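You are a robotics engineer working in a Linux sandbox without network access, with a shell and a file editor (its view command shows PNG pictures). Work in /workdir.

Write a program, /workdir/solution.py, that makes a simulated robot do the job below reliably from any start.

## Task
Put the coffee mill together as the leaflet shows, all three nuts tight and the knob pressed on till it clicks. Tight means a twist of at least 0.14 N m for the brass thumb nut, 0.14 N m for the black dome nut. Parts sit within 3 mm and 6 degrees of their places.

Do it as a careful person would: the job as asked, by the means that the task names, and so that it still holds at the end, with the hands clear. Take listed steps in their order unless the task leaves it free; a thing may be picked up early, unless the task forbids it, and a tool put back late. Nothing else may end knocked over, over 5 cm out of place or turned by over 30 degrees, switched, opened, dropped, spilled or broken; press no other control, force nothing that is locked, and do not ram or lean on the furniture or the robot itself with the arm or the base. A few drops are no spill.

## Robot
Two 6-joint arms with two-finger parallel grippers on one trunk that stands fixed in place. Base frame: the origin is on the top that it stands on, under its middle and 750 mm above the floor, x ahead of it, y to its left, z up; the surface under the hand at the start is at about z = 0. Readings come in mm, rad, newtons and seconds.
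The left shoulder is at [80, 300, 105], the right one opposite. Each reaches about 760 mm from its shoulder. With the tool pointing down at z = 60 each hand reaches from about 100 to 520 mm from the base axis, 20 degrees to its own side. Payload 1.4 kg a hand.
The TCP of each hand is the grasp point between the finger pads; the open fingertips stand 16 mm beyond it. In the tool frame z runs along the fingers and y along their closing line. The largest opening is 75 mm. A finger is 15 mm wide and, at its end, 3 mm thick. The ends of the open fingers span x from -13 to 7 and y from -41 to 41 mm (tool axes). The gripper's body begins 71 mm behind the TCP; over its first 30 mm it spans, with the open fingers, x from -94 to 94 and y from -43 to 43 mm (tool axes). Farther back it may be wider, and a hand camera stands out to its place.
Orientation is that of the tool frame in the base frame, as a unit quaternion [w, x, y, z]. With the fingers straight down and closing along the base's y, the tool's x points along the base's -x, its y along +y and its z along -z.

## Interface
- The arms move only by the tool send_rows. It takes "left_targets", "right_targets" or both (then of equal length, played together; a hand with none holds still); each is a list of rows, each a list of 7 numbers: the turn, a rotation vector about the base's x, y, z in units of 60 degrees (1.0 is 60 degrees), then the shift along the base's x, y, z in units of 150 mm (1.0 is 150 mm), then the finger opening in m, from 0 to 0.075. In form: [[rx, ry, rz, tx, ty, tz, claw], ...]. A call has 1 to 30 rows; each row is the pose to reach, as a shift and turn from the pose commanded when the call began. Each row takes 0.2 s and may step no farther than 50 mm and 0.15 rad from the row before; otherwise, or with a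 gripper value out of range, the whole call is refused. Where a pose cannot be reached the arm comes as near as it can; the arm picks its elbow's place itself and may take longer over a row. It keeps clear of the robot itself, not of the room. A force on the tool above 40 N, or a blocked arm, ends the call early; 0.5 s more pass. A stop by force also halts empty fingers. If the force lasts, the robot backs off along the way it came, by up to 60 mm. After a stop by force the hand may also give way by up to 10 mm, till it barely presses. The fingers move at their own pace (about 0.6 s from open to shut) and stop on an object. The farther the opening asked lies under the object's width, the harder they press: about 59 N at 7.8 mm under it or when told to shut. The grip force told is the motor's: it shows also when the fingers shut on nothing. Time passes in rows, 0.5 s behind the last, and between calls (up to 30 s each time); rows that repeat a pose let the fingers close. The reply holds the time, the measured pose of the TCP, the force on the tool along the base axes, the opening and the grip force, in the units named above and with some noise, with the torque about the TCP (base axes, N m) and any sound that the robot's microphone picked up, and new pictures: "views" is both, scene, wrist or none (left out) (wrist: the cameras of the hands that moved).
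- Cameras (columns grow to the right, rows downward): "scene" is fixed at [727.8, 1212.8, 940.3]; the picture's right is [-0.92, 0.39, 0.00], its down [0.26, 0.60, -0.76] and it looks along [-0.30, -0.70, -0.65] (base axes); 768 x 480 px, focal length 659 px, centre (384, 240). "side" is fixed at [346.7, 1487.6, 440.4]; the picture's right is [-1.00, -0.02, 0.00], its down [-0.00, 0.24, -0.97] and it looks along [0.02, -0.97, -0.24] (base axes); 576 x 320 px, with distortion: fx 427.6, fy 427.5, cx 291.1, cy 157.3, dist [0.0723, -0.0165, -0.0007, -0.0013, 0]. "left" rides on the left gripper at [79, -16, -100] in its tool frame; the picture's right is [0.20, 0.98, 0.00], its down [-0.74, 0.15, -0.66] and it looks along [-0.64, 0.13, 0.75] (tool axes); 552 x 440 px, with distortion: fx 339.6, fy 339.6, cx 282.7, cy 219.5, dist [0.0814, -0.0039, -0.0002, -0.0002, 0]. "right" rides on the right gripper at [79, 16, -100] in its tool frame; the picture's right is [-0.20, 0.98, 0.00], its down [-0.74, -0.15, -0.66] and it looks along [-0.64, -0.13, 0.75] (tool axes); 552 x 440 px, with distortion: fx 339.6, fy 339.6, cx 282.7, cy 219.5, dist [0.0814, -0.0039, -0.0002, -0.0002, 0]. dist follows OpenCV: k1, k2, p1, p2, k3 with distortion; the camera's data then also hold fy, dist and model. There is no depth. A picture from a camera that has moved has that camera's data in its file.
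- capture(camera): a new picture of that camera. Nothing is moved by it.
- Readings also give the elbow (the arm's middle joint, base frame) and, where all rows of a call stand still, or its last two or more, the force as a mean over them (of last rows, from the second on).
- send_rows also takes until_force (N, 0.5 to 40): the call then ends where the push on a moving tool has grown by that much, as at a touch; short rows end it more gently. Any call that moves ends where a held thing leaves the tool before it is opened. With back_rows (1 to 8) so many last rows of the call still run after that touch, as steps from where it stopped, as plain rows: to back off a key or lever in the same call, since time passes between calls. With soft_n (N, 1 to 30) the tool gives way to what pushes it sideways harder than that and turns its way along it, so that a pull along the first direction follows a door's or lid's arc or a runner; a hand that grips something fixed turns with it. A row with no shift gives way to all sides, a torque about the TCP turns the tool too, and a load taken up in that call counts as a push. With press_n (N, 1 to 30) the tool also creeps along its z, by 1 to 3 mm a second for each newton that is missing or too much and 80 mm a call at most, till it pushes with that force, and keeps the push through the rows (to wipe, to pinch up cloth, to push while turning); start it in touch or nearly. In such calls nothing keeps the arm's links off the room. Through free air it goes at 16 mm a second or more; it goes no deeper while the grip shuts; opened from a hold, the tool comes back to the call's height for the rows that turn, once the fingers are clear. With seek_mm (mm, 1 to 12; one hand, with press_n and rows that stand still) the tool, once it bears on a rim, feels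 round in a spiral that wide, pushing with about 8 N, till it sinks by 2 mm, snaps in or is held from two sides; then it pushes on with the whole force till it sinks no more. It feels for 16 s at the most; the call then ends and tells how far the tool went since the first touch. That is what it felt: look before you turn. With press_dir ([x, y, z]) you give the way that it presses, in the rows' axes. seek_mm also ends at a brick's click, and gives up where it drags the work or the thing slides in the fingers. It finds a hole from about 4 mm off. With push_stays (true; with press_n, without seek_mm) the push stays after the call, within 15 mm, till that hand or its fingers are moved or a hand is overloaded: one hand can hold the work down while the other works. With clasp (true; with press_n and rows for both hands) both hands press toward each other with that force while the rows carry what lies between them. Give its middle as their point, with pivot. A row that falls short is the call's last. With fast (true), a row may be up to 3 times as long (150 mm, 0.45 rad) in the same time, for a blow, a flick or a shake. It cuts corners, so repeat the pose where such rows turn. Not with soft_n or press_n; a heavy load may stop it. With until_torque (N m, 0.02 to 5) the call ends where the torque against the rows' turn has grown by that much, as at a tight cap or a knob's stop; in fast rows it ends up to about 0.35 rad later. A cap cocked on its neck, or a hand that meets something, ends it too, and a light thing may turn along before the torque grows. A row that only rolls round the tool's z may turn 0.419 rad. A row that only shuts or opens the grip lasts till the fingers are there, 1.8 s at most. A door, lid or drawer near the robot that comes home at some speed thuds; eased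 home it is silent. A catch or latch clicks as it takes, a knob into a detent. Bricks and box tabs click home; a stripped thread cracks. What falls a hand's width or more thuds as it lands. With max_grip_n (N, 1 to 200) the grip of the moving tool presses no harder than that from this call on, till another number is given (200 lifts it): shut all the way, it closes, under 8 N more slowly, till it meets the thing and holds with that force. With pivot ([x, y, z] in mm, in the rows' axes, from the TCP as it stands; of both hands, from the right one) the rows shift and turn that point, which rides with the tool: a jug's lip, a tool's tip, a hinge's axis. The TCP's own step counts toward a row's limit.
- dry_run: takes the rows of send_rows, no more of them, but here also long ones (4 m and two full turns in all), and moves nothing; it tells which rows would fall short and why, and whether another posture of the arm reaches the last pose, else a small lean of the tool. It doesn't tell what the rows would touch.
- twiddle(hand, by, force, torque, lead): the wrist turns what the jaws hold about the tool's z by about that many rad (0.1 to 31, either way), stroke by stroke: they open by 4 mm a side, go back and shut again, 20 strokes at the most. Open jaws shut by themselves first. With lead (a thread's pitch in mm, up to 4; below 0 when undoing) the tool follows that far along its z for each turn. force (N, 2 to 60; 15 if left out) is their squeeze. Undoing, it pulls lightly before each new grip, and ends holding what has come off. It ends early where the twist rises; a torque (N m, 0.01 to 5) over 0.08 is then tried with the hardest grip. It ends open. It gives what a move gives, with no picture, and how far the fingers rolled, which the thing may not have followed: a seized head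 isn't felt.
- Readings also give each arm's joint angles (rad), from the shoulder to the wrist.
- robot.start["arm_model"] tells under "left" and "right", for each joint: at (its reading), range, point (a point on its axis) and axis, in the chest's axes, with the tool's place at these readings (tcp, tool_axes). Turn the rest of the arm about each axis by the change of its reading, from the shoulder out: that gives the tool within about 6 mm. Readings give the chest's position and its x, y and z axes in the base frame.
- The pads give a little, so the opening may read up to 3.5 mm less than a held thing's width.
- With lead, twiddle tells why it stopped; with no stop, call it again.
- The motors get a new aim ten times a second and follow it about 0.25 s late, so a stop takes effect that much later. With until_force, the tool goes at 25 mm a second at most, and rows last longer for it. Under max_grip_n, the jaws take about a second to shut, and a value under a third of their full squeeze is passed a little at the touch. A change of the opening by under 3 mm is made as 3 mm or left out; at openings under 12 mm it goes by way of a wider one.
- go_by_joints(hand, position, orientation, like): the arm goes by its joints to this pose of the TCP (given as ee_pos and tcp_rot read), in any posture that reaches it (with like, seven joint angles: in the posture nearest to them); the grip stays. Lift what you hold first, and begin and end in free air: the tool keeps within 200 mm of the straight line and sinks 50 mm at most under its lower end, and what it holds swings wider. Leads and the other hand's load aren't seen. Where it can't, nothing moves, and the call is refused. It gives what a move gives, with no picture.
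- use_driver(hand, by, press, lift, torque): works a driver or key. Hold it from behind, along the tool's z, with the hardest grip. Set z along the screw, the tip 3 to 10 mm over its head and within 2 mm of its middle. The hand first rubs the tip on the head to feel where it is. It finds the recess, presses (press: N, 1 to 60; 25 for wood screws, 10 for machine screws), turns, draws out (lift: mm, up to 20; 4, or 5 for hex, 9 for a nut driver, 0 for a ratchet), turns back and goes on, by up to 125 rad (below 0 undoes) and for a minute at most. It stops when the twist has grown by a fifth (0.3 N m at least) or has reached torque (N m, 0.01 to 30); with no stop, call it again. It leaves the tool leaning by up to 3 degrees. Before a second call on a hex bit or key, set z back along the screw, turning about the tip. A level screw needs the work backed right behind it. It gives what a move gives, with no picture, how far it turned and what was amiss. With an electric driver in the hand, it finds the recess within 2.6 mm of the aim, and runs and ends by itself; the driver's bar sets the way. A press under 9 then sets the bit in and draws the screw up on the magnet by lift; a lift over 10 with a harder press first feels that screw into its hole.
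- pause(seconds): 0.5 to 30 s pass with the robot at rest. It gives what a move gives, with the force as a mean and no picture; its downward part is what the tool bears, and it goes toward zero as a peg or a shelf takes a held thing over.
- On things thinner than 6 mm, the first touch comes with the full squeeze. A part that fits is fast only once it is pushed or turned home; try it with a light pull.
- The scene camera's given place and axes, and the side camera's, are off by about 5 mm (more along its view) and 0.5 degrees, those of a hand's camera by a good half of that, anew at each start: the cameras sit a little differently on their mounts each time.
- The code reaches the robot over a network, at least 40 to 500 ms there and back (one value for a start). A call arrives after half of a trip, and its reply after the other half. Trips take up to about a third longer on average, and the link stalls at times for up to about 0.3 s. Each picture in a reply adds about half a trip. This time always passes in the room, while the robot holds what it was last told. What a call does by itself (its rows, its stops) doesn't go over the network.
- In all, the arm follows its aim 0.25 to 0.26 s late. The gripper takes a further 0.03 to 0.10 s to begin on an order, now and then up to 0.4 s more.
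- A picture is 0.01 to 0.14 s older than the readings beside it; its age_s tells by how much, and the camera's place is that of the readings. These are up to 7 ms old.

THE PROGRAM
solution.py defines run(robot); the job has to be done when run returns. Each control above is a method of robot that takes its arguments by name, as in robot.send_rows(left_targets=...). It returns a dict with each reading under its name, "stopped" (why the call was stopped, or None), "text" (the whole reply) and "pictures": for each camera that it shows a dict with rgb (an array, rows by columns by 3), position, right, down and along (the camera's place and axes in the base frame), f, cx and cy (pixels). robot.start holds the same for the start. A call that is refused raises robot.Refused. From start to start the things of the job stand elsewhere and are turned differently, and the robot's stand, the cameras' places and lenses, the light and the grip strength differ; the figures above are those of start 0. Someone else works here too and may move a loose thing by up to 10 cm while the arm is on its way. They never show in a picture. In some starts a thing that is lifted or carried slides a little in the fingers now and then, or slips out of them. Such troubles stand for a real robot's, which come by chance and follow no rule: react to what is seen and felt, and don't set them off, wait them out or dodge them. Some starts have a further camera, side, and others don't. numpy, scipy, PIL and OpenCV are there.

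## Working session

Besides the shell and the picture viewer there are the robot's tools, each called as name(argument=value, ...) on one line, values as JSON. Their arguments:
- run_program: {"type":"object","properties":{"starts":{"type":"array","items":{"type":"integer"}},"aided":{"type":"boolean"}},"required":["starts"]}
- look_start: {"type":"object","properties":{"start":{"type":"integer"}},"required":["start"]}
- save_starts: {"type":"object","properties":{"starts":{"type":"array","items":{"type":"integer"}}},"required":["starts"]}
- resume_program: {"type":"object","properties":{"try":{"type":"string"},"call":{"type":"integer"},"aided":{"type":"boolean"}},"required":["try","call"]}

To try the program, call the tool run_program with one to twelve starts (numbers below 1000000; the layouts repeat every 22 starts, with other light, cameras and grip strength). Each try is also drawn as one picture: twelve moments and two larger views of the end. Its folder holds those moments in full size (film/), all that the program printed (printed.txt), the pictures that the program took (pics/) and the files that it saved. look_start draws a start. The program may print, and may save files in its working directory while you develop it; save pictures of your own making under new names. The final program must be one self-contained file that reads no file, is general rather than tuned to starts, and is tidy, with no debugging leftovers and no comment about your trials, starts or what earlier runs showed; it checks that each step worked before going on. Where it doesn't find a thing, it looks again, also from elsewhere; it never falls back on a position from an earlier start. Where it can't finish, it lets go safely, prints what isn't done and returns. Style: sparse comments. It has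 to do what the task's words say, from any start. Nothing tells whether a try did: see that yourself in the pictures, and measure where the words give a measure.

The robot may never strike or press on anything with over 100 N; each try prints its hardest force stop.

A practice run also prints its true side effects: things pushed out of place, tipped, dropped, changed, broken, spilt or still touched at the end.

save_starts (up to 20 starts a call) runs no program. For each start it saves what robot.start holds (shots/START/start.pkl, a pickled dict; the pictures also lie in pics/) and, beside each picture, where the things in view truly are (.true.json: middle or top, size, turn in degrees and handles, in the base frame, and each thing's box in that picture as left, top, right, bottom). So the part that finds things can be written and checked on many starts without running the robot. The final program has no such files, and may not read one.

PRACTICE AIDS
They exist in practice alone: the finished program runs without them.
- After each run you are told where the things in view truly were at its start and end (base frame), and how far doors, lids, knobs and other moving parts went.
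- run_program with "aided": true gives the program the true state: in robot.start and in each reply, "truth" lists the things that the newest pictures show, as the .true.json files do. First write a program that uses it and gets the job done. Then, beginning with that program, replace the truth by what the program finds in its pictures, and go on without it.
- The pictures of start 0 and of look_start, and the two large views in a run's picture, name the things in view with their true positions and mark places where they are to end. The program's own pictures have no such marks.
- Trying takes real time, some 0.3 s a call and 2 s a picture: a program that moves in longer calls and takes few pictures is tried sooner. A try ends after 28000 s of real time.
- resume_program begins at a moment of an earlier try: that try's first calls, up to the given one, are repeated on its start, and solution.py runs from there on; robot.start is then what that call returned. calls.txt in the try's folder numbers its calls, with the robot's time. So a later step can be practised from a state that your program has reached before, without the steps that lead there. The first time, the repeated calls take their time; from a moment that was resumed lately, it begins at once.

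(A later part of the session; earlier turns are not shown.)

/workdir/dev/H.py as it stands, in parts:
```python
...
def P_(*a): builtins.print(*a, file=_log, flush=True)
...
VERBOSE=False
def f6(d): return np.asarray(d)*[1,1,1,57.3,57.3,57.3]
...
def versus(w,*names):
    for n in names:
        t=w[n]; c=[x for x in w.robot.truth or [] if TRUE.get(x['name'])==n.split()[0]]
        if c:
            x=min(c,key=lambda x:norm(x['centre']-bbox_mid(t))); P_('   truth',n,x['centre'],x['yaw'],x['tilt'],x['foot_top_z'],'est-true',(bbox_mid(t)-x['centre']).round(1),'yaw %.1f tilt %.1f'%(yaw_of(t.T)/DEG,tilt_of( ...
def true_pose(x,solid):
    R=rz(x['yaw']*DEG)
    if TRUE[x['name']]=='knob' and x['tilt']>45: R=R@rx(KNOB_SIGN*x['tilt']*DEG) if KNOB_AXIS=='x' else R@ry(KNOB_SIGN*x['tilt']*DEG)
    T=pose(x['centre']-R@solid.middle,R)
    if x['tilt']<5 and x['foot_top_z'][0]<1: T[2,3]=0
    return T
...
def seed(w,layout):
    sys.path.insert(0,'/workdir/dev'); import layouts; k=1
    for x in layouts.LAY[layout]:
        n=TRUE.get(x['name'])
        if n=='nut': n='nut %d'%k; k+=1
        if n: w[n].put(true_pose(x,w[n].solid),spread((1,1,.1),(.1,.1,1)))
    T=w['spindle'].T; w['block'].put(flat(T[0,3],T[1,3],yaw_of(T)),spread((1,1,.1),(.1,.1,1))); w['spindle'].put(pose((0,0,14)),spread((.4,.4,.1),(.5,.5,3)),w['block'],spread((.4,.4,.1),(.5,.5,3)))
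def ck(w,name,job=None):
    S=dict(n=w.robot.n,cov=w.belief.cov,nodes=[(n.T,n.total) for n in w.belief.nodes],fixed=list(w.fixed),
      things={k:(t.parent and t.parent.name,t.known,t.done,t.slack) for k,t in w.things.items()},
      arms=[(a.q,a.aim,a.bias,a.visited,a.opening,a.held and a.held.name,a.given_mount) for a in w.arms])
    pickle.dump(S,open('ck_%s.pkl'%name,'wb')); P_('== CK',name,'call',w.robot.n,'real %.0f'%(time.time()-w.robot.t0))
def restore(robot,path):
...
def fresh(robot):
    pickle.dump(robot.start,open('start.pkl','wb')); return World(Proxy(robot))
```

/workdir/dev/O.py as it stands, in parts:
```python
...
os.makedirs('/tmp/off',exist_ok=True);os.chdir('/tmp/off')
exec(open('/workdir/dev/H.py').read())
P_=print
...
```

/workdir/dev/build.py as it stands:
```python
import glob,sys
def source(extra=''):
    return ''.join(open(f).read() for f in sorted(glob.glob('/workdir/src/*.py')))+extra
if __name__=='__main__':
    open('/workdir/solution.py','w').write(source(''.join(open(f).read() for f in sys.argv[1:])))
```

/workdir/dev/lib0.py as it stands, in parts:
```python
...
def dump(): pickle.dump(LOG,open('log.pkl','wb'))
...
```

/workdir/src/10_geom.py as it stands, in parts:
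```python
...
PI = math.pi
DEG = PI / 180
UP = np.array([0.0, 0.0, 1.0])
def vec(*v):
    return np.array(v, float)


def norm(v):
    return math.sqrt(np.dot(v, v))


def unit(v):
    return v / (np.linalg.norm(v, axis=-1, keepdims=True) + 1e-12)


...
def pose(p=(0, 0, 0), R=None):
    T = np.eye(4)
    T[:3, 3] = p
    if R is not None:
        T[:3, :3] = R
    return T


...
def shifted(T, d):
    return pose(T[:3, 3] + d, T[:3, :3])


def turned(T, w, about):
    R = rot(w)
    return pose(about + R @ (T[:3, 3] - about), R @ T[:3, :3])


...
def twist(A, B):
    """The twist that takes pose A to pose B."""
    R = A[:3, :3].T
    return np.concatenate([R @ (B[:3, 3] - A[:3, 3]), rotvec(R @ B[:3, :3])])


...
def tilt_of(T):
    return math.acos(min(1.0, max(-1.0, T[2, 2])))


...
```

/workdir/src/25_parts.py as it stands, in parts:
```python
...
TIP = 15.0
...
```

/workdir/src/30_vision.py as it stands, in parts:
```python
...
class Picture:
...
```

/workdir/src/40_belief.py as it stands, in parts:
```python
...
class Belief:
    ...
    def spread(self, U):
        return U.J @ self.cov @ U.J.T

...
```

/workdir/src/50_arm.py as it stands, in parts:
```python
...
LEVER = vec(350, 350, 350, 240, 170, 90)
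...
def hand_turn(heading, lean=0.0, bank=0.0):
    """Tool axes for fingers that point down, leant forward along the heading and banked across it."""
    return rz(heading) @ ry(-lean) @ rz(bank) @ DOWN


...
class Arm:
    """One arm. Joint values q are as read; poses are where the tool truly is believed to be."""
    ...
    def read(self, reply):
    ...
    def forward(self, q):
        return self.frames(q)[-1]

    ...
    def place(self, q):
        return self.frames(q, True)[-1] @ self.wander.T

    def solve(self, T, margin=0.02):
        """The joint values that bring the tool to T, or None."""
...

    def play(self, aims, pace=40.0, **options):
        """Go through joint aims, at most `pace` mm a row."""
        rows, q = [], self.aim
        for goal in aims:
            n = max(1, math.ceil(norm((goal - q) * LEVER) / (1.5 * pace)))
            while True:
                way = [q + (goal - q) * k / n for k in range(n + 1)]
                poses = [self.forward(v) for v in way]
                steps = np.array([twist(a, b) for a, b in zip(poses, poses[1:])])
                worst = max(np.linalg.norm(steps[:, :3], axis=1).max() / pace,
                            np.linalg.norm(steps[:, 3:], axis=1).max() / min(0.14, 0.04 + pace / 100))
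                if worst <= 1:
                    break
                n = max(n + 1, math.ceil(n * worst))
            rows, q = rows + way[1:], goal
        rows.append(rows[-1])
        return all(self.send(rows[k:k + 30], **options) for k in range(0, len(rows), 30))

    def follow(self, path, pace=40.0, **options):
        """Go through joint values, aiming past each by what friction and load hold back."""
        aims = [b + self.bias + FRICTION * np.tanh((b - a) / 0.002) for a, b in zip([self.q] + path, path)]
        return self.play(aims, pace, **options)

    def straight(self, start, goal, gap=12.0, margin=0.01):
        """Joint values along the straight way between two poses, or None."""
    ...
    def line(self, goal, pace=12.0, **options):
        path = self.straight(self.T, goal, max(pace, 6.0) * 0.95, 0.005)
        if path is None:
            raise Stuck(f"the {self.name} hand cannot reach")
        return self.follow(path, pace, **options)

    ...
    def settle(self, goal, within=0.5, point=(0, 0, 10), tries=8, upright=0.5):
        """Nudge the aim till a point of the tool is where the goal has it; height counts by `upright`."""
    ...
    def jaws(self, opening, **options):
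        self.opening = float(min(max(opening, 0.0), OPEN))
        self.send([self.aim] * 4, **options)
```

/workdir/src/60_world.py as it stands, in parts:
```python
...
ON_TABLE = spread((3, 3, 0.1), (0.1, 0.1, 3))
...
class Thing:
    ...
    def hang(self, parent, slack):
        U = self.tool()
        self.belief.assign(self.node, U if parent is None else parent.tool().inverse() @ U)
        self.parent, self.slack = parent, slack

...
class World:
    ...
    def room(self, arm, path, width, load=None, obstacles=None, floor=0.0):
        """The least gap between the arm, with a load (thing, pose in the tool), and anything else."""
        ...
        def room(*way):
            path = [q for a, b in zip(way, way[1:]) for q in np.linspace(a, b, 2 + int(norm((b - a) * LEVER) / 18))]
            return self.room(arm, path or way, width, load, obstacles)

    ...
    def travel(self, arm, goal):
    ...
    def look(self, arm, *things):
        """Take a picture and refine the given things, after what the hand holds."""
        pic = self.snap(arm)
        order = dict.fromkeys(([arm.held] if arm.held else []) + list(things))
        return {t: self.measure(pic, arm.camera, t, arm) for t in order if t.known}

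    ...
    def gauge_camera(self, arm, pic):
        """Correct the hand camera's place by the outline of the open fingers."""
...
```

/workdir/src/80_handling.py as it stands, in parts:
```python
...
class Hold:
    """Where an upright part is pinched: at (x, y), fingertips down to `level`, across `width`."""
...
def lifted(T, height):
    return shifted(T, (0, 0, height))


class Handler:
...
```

View /workdir/view/a.png

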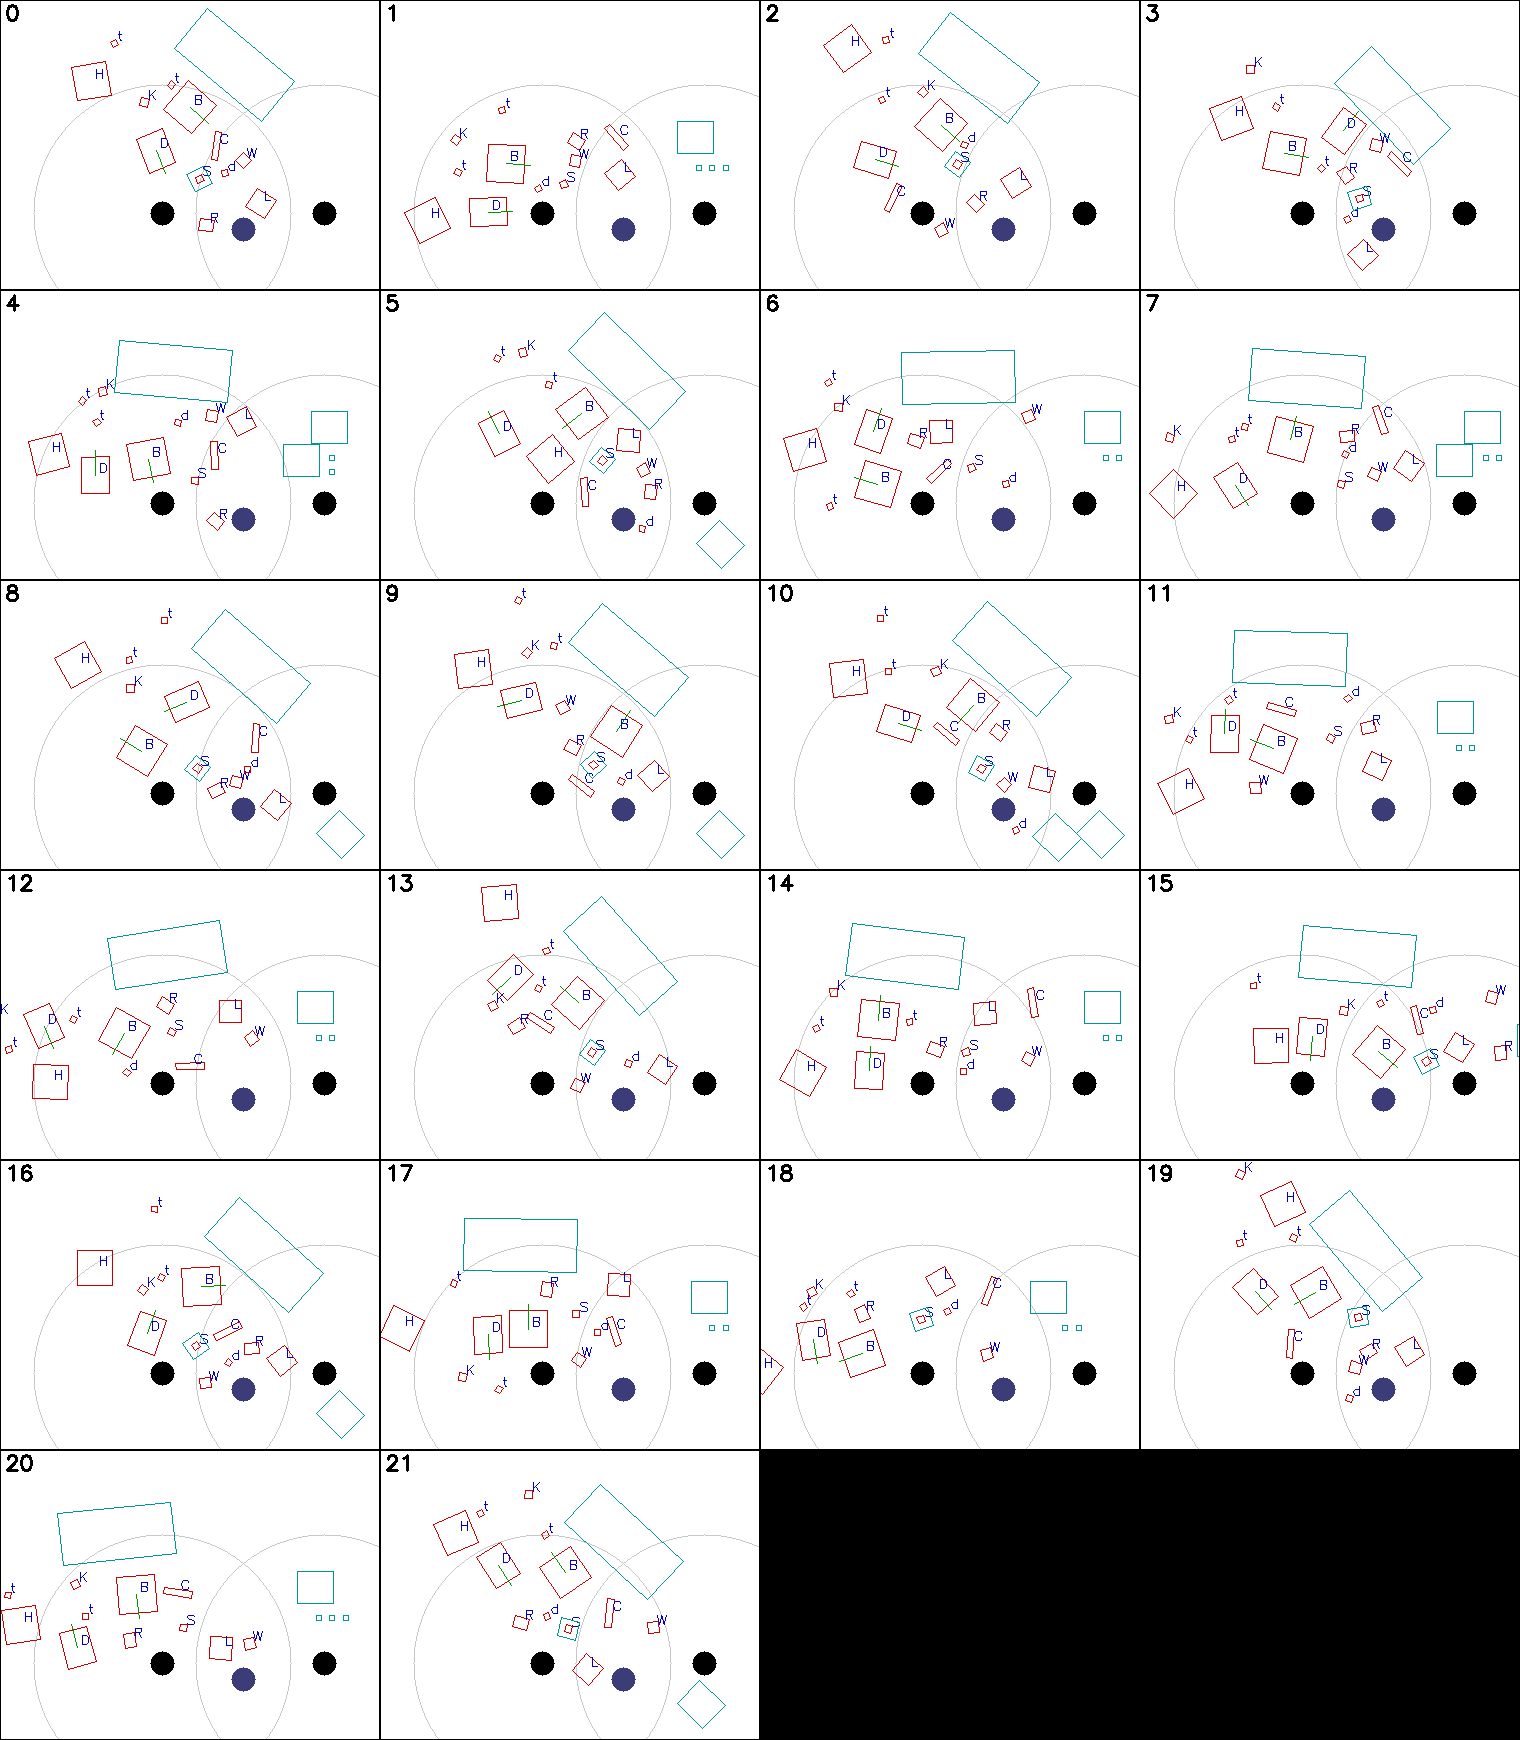

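```bash
cd /workdir && python - <<'E'
p='dev/H.py';s=open(p).read()
s+='''
ARM=[]
send0=Arm.send
def send(self,aims,**k):
    q0,a0=self.q,self.aim;ok=send0(self,aims,**k);ARM.append((self.robot.n,self.name,q0,a0,np.array(aims),self.q,ok,self.held and self.held.name,self.force,k));return ok
Arm.send=send
def save_arm(): pickle.dump(ARM,open('arm.pkl','wb'))
def layout_of(robot):
    sys.path.insert(0,'/workdir/dev'); import layouts
    b=[x for x in robot.start['truth'] if x['name']=='coffee mill body'][0]
    return min(range(22),key=lambda k:min(norm(np.subtract(x['centre'],b['centre'])) for x in layouts.LAY[k] if x['name']==b['name']))
'''
s=s.replace("pickle.dump(S,open('ck_%s.pkl'%name,'wb'));","pickle.dump(S,open('ck_%s.pkl'%name,'wb'));save_arm();")
s=s.replace("if x['tilt']<5 and x['foot_top_z'][0]<1: T[2,3]=0","if x['tilt']<5 and x['foot_top_z'][0]<1: T[2,3]=0")
open(p,'w').write(s)
p='src/50_arm.py';s=open(p).read()
s=s.replace('''    def play(self, aims''','''    def anchor(self, q):
        """Go to joint values by an absolute command, so that the aim is known exactly."""
        T = self.forward(q)
        like = [-self.side * q[0], q[1], 0, q[2], q[3], self.side * q[4] + PI / 2, self.side * q[5]]
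        self.read(self.robot.go_by_joints(hand=self.name, position=T[:3, 3].tolist(), like=[float(v) for v in like],
                                          orientation=np.roll(Rotation.from_matrix(T[:3, :3]).as_quat(), 1).tolist()))
        self.aim = q

    def play(self, aims''')
open(p,'w').write(s)
E
cat > dev/x5.py <<'E'
def run(robot):
    global VERBOSE
    w=fresh(robot);seed(w,layout_of(robot));a=w.left;H=Handler(w);B=w['body'];VERBOSE=True
    for h in w.arms: P_('gauge',w.gauge_camera(h,Picture(robot.start['pictures'][h.name])))
    a.anchor(a.solve(pose(a.T[:3,3]*(1,1,0)+(-30,0,150),hand_turn(0,.3))));P_('lag',(a.aim-a.q)*1000)
    rng=np.random.default_rng(0)
    for k in range(14):
        while True:
            q=vec(rng.uniform(-.5,1.3),rng.uniform(-.6,.7),rng.uniform(.8,2.2),rng.uniform(.3,1.5),rng.uniform(-.6,.6),rng.uniform(-1.9,1.9))
            if a.place(q)[2,3]>150 and a.place(q)[2,3]<300 and a.place(q)[2,2]<-.5 and w.room(a,list(np.linspace(a.q,q,15)),75)>35: break
        if k<7: a.play([q])
        else:
            n=math.ceil(max(norm((q-a.aim)*LEVER)/90,np.abs(q-a.aim).max()/.25));a.send(list(np.linspace(a.aim,q,n+1)[1:]),fast=True);P_('lag',(a.aim-a.q)*1000);a.send([q])
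        P_('lag',(a.aim-a.q)*1000)
    ck(w,'sag')
    hold=Hold(0,0,55.5,15,(90,270));opts=[]
    for hd in hold.headings:
        R=hand_turn(hd,22*DEG);G=pose(vec(0,0,56)-R@(0,0,TIP),R);q=a.solve(B.T@G)
        if q is not None: opts.append((abs(q[5]),G))
    G=min(opts,key=lambda o:o[0])[1]
    a.jaws(21);w.travel(a,a.solve(lifted(B.T@G,50)));w.look(a,B);a.line(lifted(B.T@G,14),10);w.look(a,B);a.settle(lifted(B.T@G,11),.7,tries=4);a.line(B.T@G,5);w.look(a,B);P_('off',f6(twist(B.T@G,a.T)));ck(w,'in')
    a.jaws(0);P_('width',a.width);B.hang(a,spread(1.5,2));a.held=B;T0=a.T
    for h in (10,20,30,45,60):
        a.line(lifted(T0,h),8);P_('lift',h,f6(twist(T0,a.T)));
    w.look(a);versus(w,'body');T1=lifted(T0,60)
    q=a.solve(T0);s=1 if q[5]>0 else -1
    T2=None
    for s in (1,-1):
        T=turned(shifted(T1,-50*unit((T1[:3,3]-a.base[:3,3])*(1,1,0))),s*UP*70*DEG,B.T[:3,3]-50*unit((T1[:3,3]-a.base[:3,3])*(1,1,0)))
        if a.straight(T1,T): T2=T
    a.follow(a.straight(T1,T2));w.look(a);versus(w,'body');ck(w,'carried')
    for h in (-30,-45,-60): a.line(lifted(T2,h),8);P_('down',h,B.T[2,3],tilt_of(B.T)/DEG)
    a.jaws(21);B.hang(None,ON_TABLE);a.held=None;a.line(lifted(a.T,50),8);w.look(a,B);versus(w,'body');ck(w,'end')
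E
python dev/build.py dev/H.py dev/X.py dev/x5.py
```

```text
(no output)
```

run_program(starts=[7,14,11], aided=true)

```text
start 7: the program ran to its end; ended at 92 s after 45 calls; force stops 0; side effects: none; picture: runs/018_start7/film.png
truly, at the start (base frame, mm): coffee mill body middle [295.0, 343.0, 47.0], turned 75.0 degrees; grounds drawer middle [126.0, 547.0, 21.0], turned -57.0 degrees; ring burr middle [307.0, 132.0, 11.0], turned -87.0 degrees; burr spindle middle [130.0, 155.0, 63.0], turned -102.0 degrees; copper hopper middle [95.0, 775.0, 23.0], turned 45.0 degrees; hopper lid middle [198.0, -95.0, 7.0], turned -35.0 degrees; grind wheel middle [168.0, 31.0, 5.0], turned 66.0 degrees; steel crank middle [369.0, 10.0, 12.0], turned -161.0 degrees; brass thumb nut middle [343.0, 512.0, 8.0], turned -96.0 degrees; brass thumb nut middle [297.0, 560.0, 8.0], turned -168.0 degrees; black dome nut middle [242.0, 138.0, 10.0], turned 58.0 degrees; crank knob middle [303.0, 789.0, 13.0], turned 74.0 degrees; leaflet middle [523.0, 281.0, 133.0], turned -94.0 degrees; ring shelf middle [341.0, -370.0, 6.0], turned -90.0 degrees; wooden pillar middle [228.0, -380.0, 60.0], turned -90.0 degrees; wooden pillar middle [228.0, -430.0, 60.0], turned -90.0 degrees
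truly, at the end (base frame, mm): coffee mill body middle [225.0, 309.0, 47.0], turned 4.0 degrees; grounds drawer middle [126.0, 547.0, 21.0], turned -57.0 degrees; ring burr middle [307.0, 132.0, 11.0], turned -87.0 degrees; burr spindle middle [130.0, 155.0, 63.0], turned -102.0 degrees; copper hopper middle [95.0, 775.0, 23.0], turned 45.0 degrees; hopper lid middle [198.0, -95.0, 7.0], turned -35.0 degrees; grind wheel middle [168.0, 31.0, 5.0], turned 66.0 degrees; steel crank middle [369.0, 10.0, 12.0], turned -161.0 degrees; brass thumb nut middle [343.0, 512.0, 8.0], turned -96.0 degrees; brass thumb nut middle [297.0, 560.0, 8.0], turned -168.0 degrees; black dome nut middle [242.0, 138.0, 10.0], turned 58.0 degrees; crank knob middle [303.0, 789.0, 13.0], turned 74.0 degrees; ring shelf middle [341.0, -370.0, 6.0], turned -90.0 degrees; wooden pillar middle [228.0, -380.0, 60.0], turned -90.0 degrees; spindle block middle [130.0, 155.0, 7.0], turned -102.0 degrees; wooden pillar middle [228.0, -430.0, 60.0], turned -90.0 degrees

start 14: the program ran to its end; ended at 95 s after 45 calls; force stops 0; side effects: none; picture: runs/018_start14/film.png
truly, at the start (base frame, mm): coffee mill body middle [294.0, 462.0, 47.0], turned 84.0 degrees; grounds drawer middle [106.0, 494.0, 21.0], turned 87.0 degrees; ring burr middle [185.0, 250.0, 11.0], turned 69.0 degrees; burr spindle middle [175.0, 137.0, 63.0], turned -71.0 degrees; copper hopper middle [97.0, 740.0, 23.0], turned 60.0 degrees; hopper lid middle [319.0, 67.0, 7.0], turned -176.0 degrees; grind wheel middle [151.0, -95.0, 5.0], turned -119.0 degrees; steel crank middle [359.0, -110.0, 12.0], turned -170.0 degrees; brass thumb nut middle [262.0, 691.0, 8.0], turned 31.0 degrees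; brass thumb nut middle [287.0, 346.0, 8.0], turned 8.0 degrees; black dome nut middle [103.0, 147.0, 10.0], turned -88.0 degrees; crank knob middle [397.0, 627.0, 13.0], turned 3.0 degrees; leaflet middle [530.0, 362.0, 133.0], turned -97.0 degrees; ring shelf middle [341.0, -370.0, 6.0], turned -90.0 degrees; wooden pillar middle [228.0, -380.0, 60.0], turned -90.0 degrees; wooden pillar middle [228.0, -430.0, 60.0], turned -90.0 degrees
truly, at the end (base frame, mm): coffee mill body middle [248.0, 414.0, 53.0], turned 14.0 degrees; grounds drawer middle [106.0, 494.0, 21.0], turned 87.0 degrees; ring burr middle [185.0, 250.0, 11.0], turned 69.0 degrees; burr spindle middle [175.0, 137.0, 63.0], turned -71.0 degrees; copper hopper middle [97.0, 740.0, 23.0], turned 60.0 degrees; hopper lid middle [319.0, 67.0, 7.0], turned -176.0 degrees; grind wheel middle [151.0, -95.0, 5.0], turned -119.0 degrees; steel crank middle [359.0, -110.0, 12.0], turned -170.0 degrees; brass thumb nut middle [262.0, 691.0, 8.0], turned 31.0 degrees; black dome nut middle [103.0, 147.0, 10.0], turned -88.0 degrees; crank knob middle [397.0, 627.0, 13.0], turned 3.0 degrees; ring shelf middle [341.0, -370.0, 6.0], turned -90.0 degrees; wooden pillar middle [228.0, -380.0, 60.0], turned -90.0 degrees; wooden pillar middle [228.0, -430.0, 60.0], turned -90.0 degrees; ring shelf middle [218.0, -265.0, 6.0], turned -90.0 degrees; wooden pillar middle [176.0, -380.0, 60.0], turned -90.0 degrees

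start 11: the program ran to its end; ended at 104 s after 48 calls; force stops 0; side effects: none; picture: runs/018_start11/film.png
truly, at the start (base frame, mm): coffee mill body middle [225.0, 406.0, 47.0], turned 158.0 degrees; grounds drawer middle [280.0, 586.0, 21.0], turned 89.0 degrees; ring burr middle [304.0, 54.0, 11.0], turned 105.0 degrees; burr spindle middle [263.0, 193.0, 63.0], turned -121.0 degrees; copper hopper middle [68.0, 748.0, 23.0], turned 117.0 degrees; hopper lid middle [162.0, 23.0, 7.0], turned 65.0 degrees; grind wheel middle [80.0, 472.0, 5.0], turned -178.0 degrees; steel crank middle [370.0, 376.0, 12.0], turned -106.0 degrees; brass thumb nut middle [260.0, 717.0, 8.0], turned 145.0 degrees; brass thumb nut middle [405.0, 570.0, 8.0], turned 129.0 degrees; black dome nut middle [411.0, 129.0, 10.0], turned -140.0 degrees; crank knob middle [334.0, 792.0, 13.0], turned -171.0 degrees; ring shelf middle [341.0, -270.0, 6.0], turned -90.0 degrees; leaflet middle [561.0, 344.0, 133.0], turned -92.0 degrees; wooden pillar middle [228.0, -280.0, 60.0], turned -90.0 degrees; wooden pillar middle [228.0, -330.0, 60.0], turned -90.0 degrees
truly, at the end (base frame, mm): coffee mill body middle [189.0, 352.0, 47.0], turned 94.0 degrees; grounds drawer middle [280.0, 586.0, 21.0], turned 89.0 degrees; ring burr middle [304.0, 54.0, 11.0], turned 105.0 degrees; burr spindle middle [263.0, 193.0, 63.0], turned -121.0 degrees; copper hopper middle [68.0, 748.0, 23.0], turned 117.0 degrees; hopper lid middle [162.0, 23.0, 7.0], turned 65.0 degrees; grind wheel middle [80.0, 472.0, 5.0], turned -178.0 degrees; steel crank middle [370.0, 376.0, 12.0], turned -106.0 degrees; brass thumb nut middle [260.0, 717.0, 8.0], turned 145.0 degrees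; brass thumb nut middle [405.0, 570.0, 8.0], turned 129.0 degrees; black dome nut middle [411.0, 129.0, 10.0], turned -140.0 degrees; crank knob middle [334.0, 792.0, 13.0], turned -171.0 degrees; ring shelf middle [341.0, -270.0, 6.0], turned -90.0 degrees; wooden pillar middle [228.0, -280.0, 60.0], turned -90.0 degrees; wooden pillar middle [228.0, -330.0, 60.0], turned -90.0 degrees; wooden pillar middle [228.0, -380.0, 60.0], turned -90.0 degrees
```

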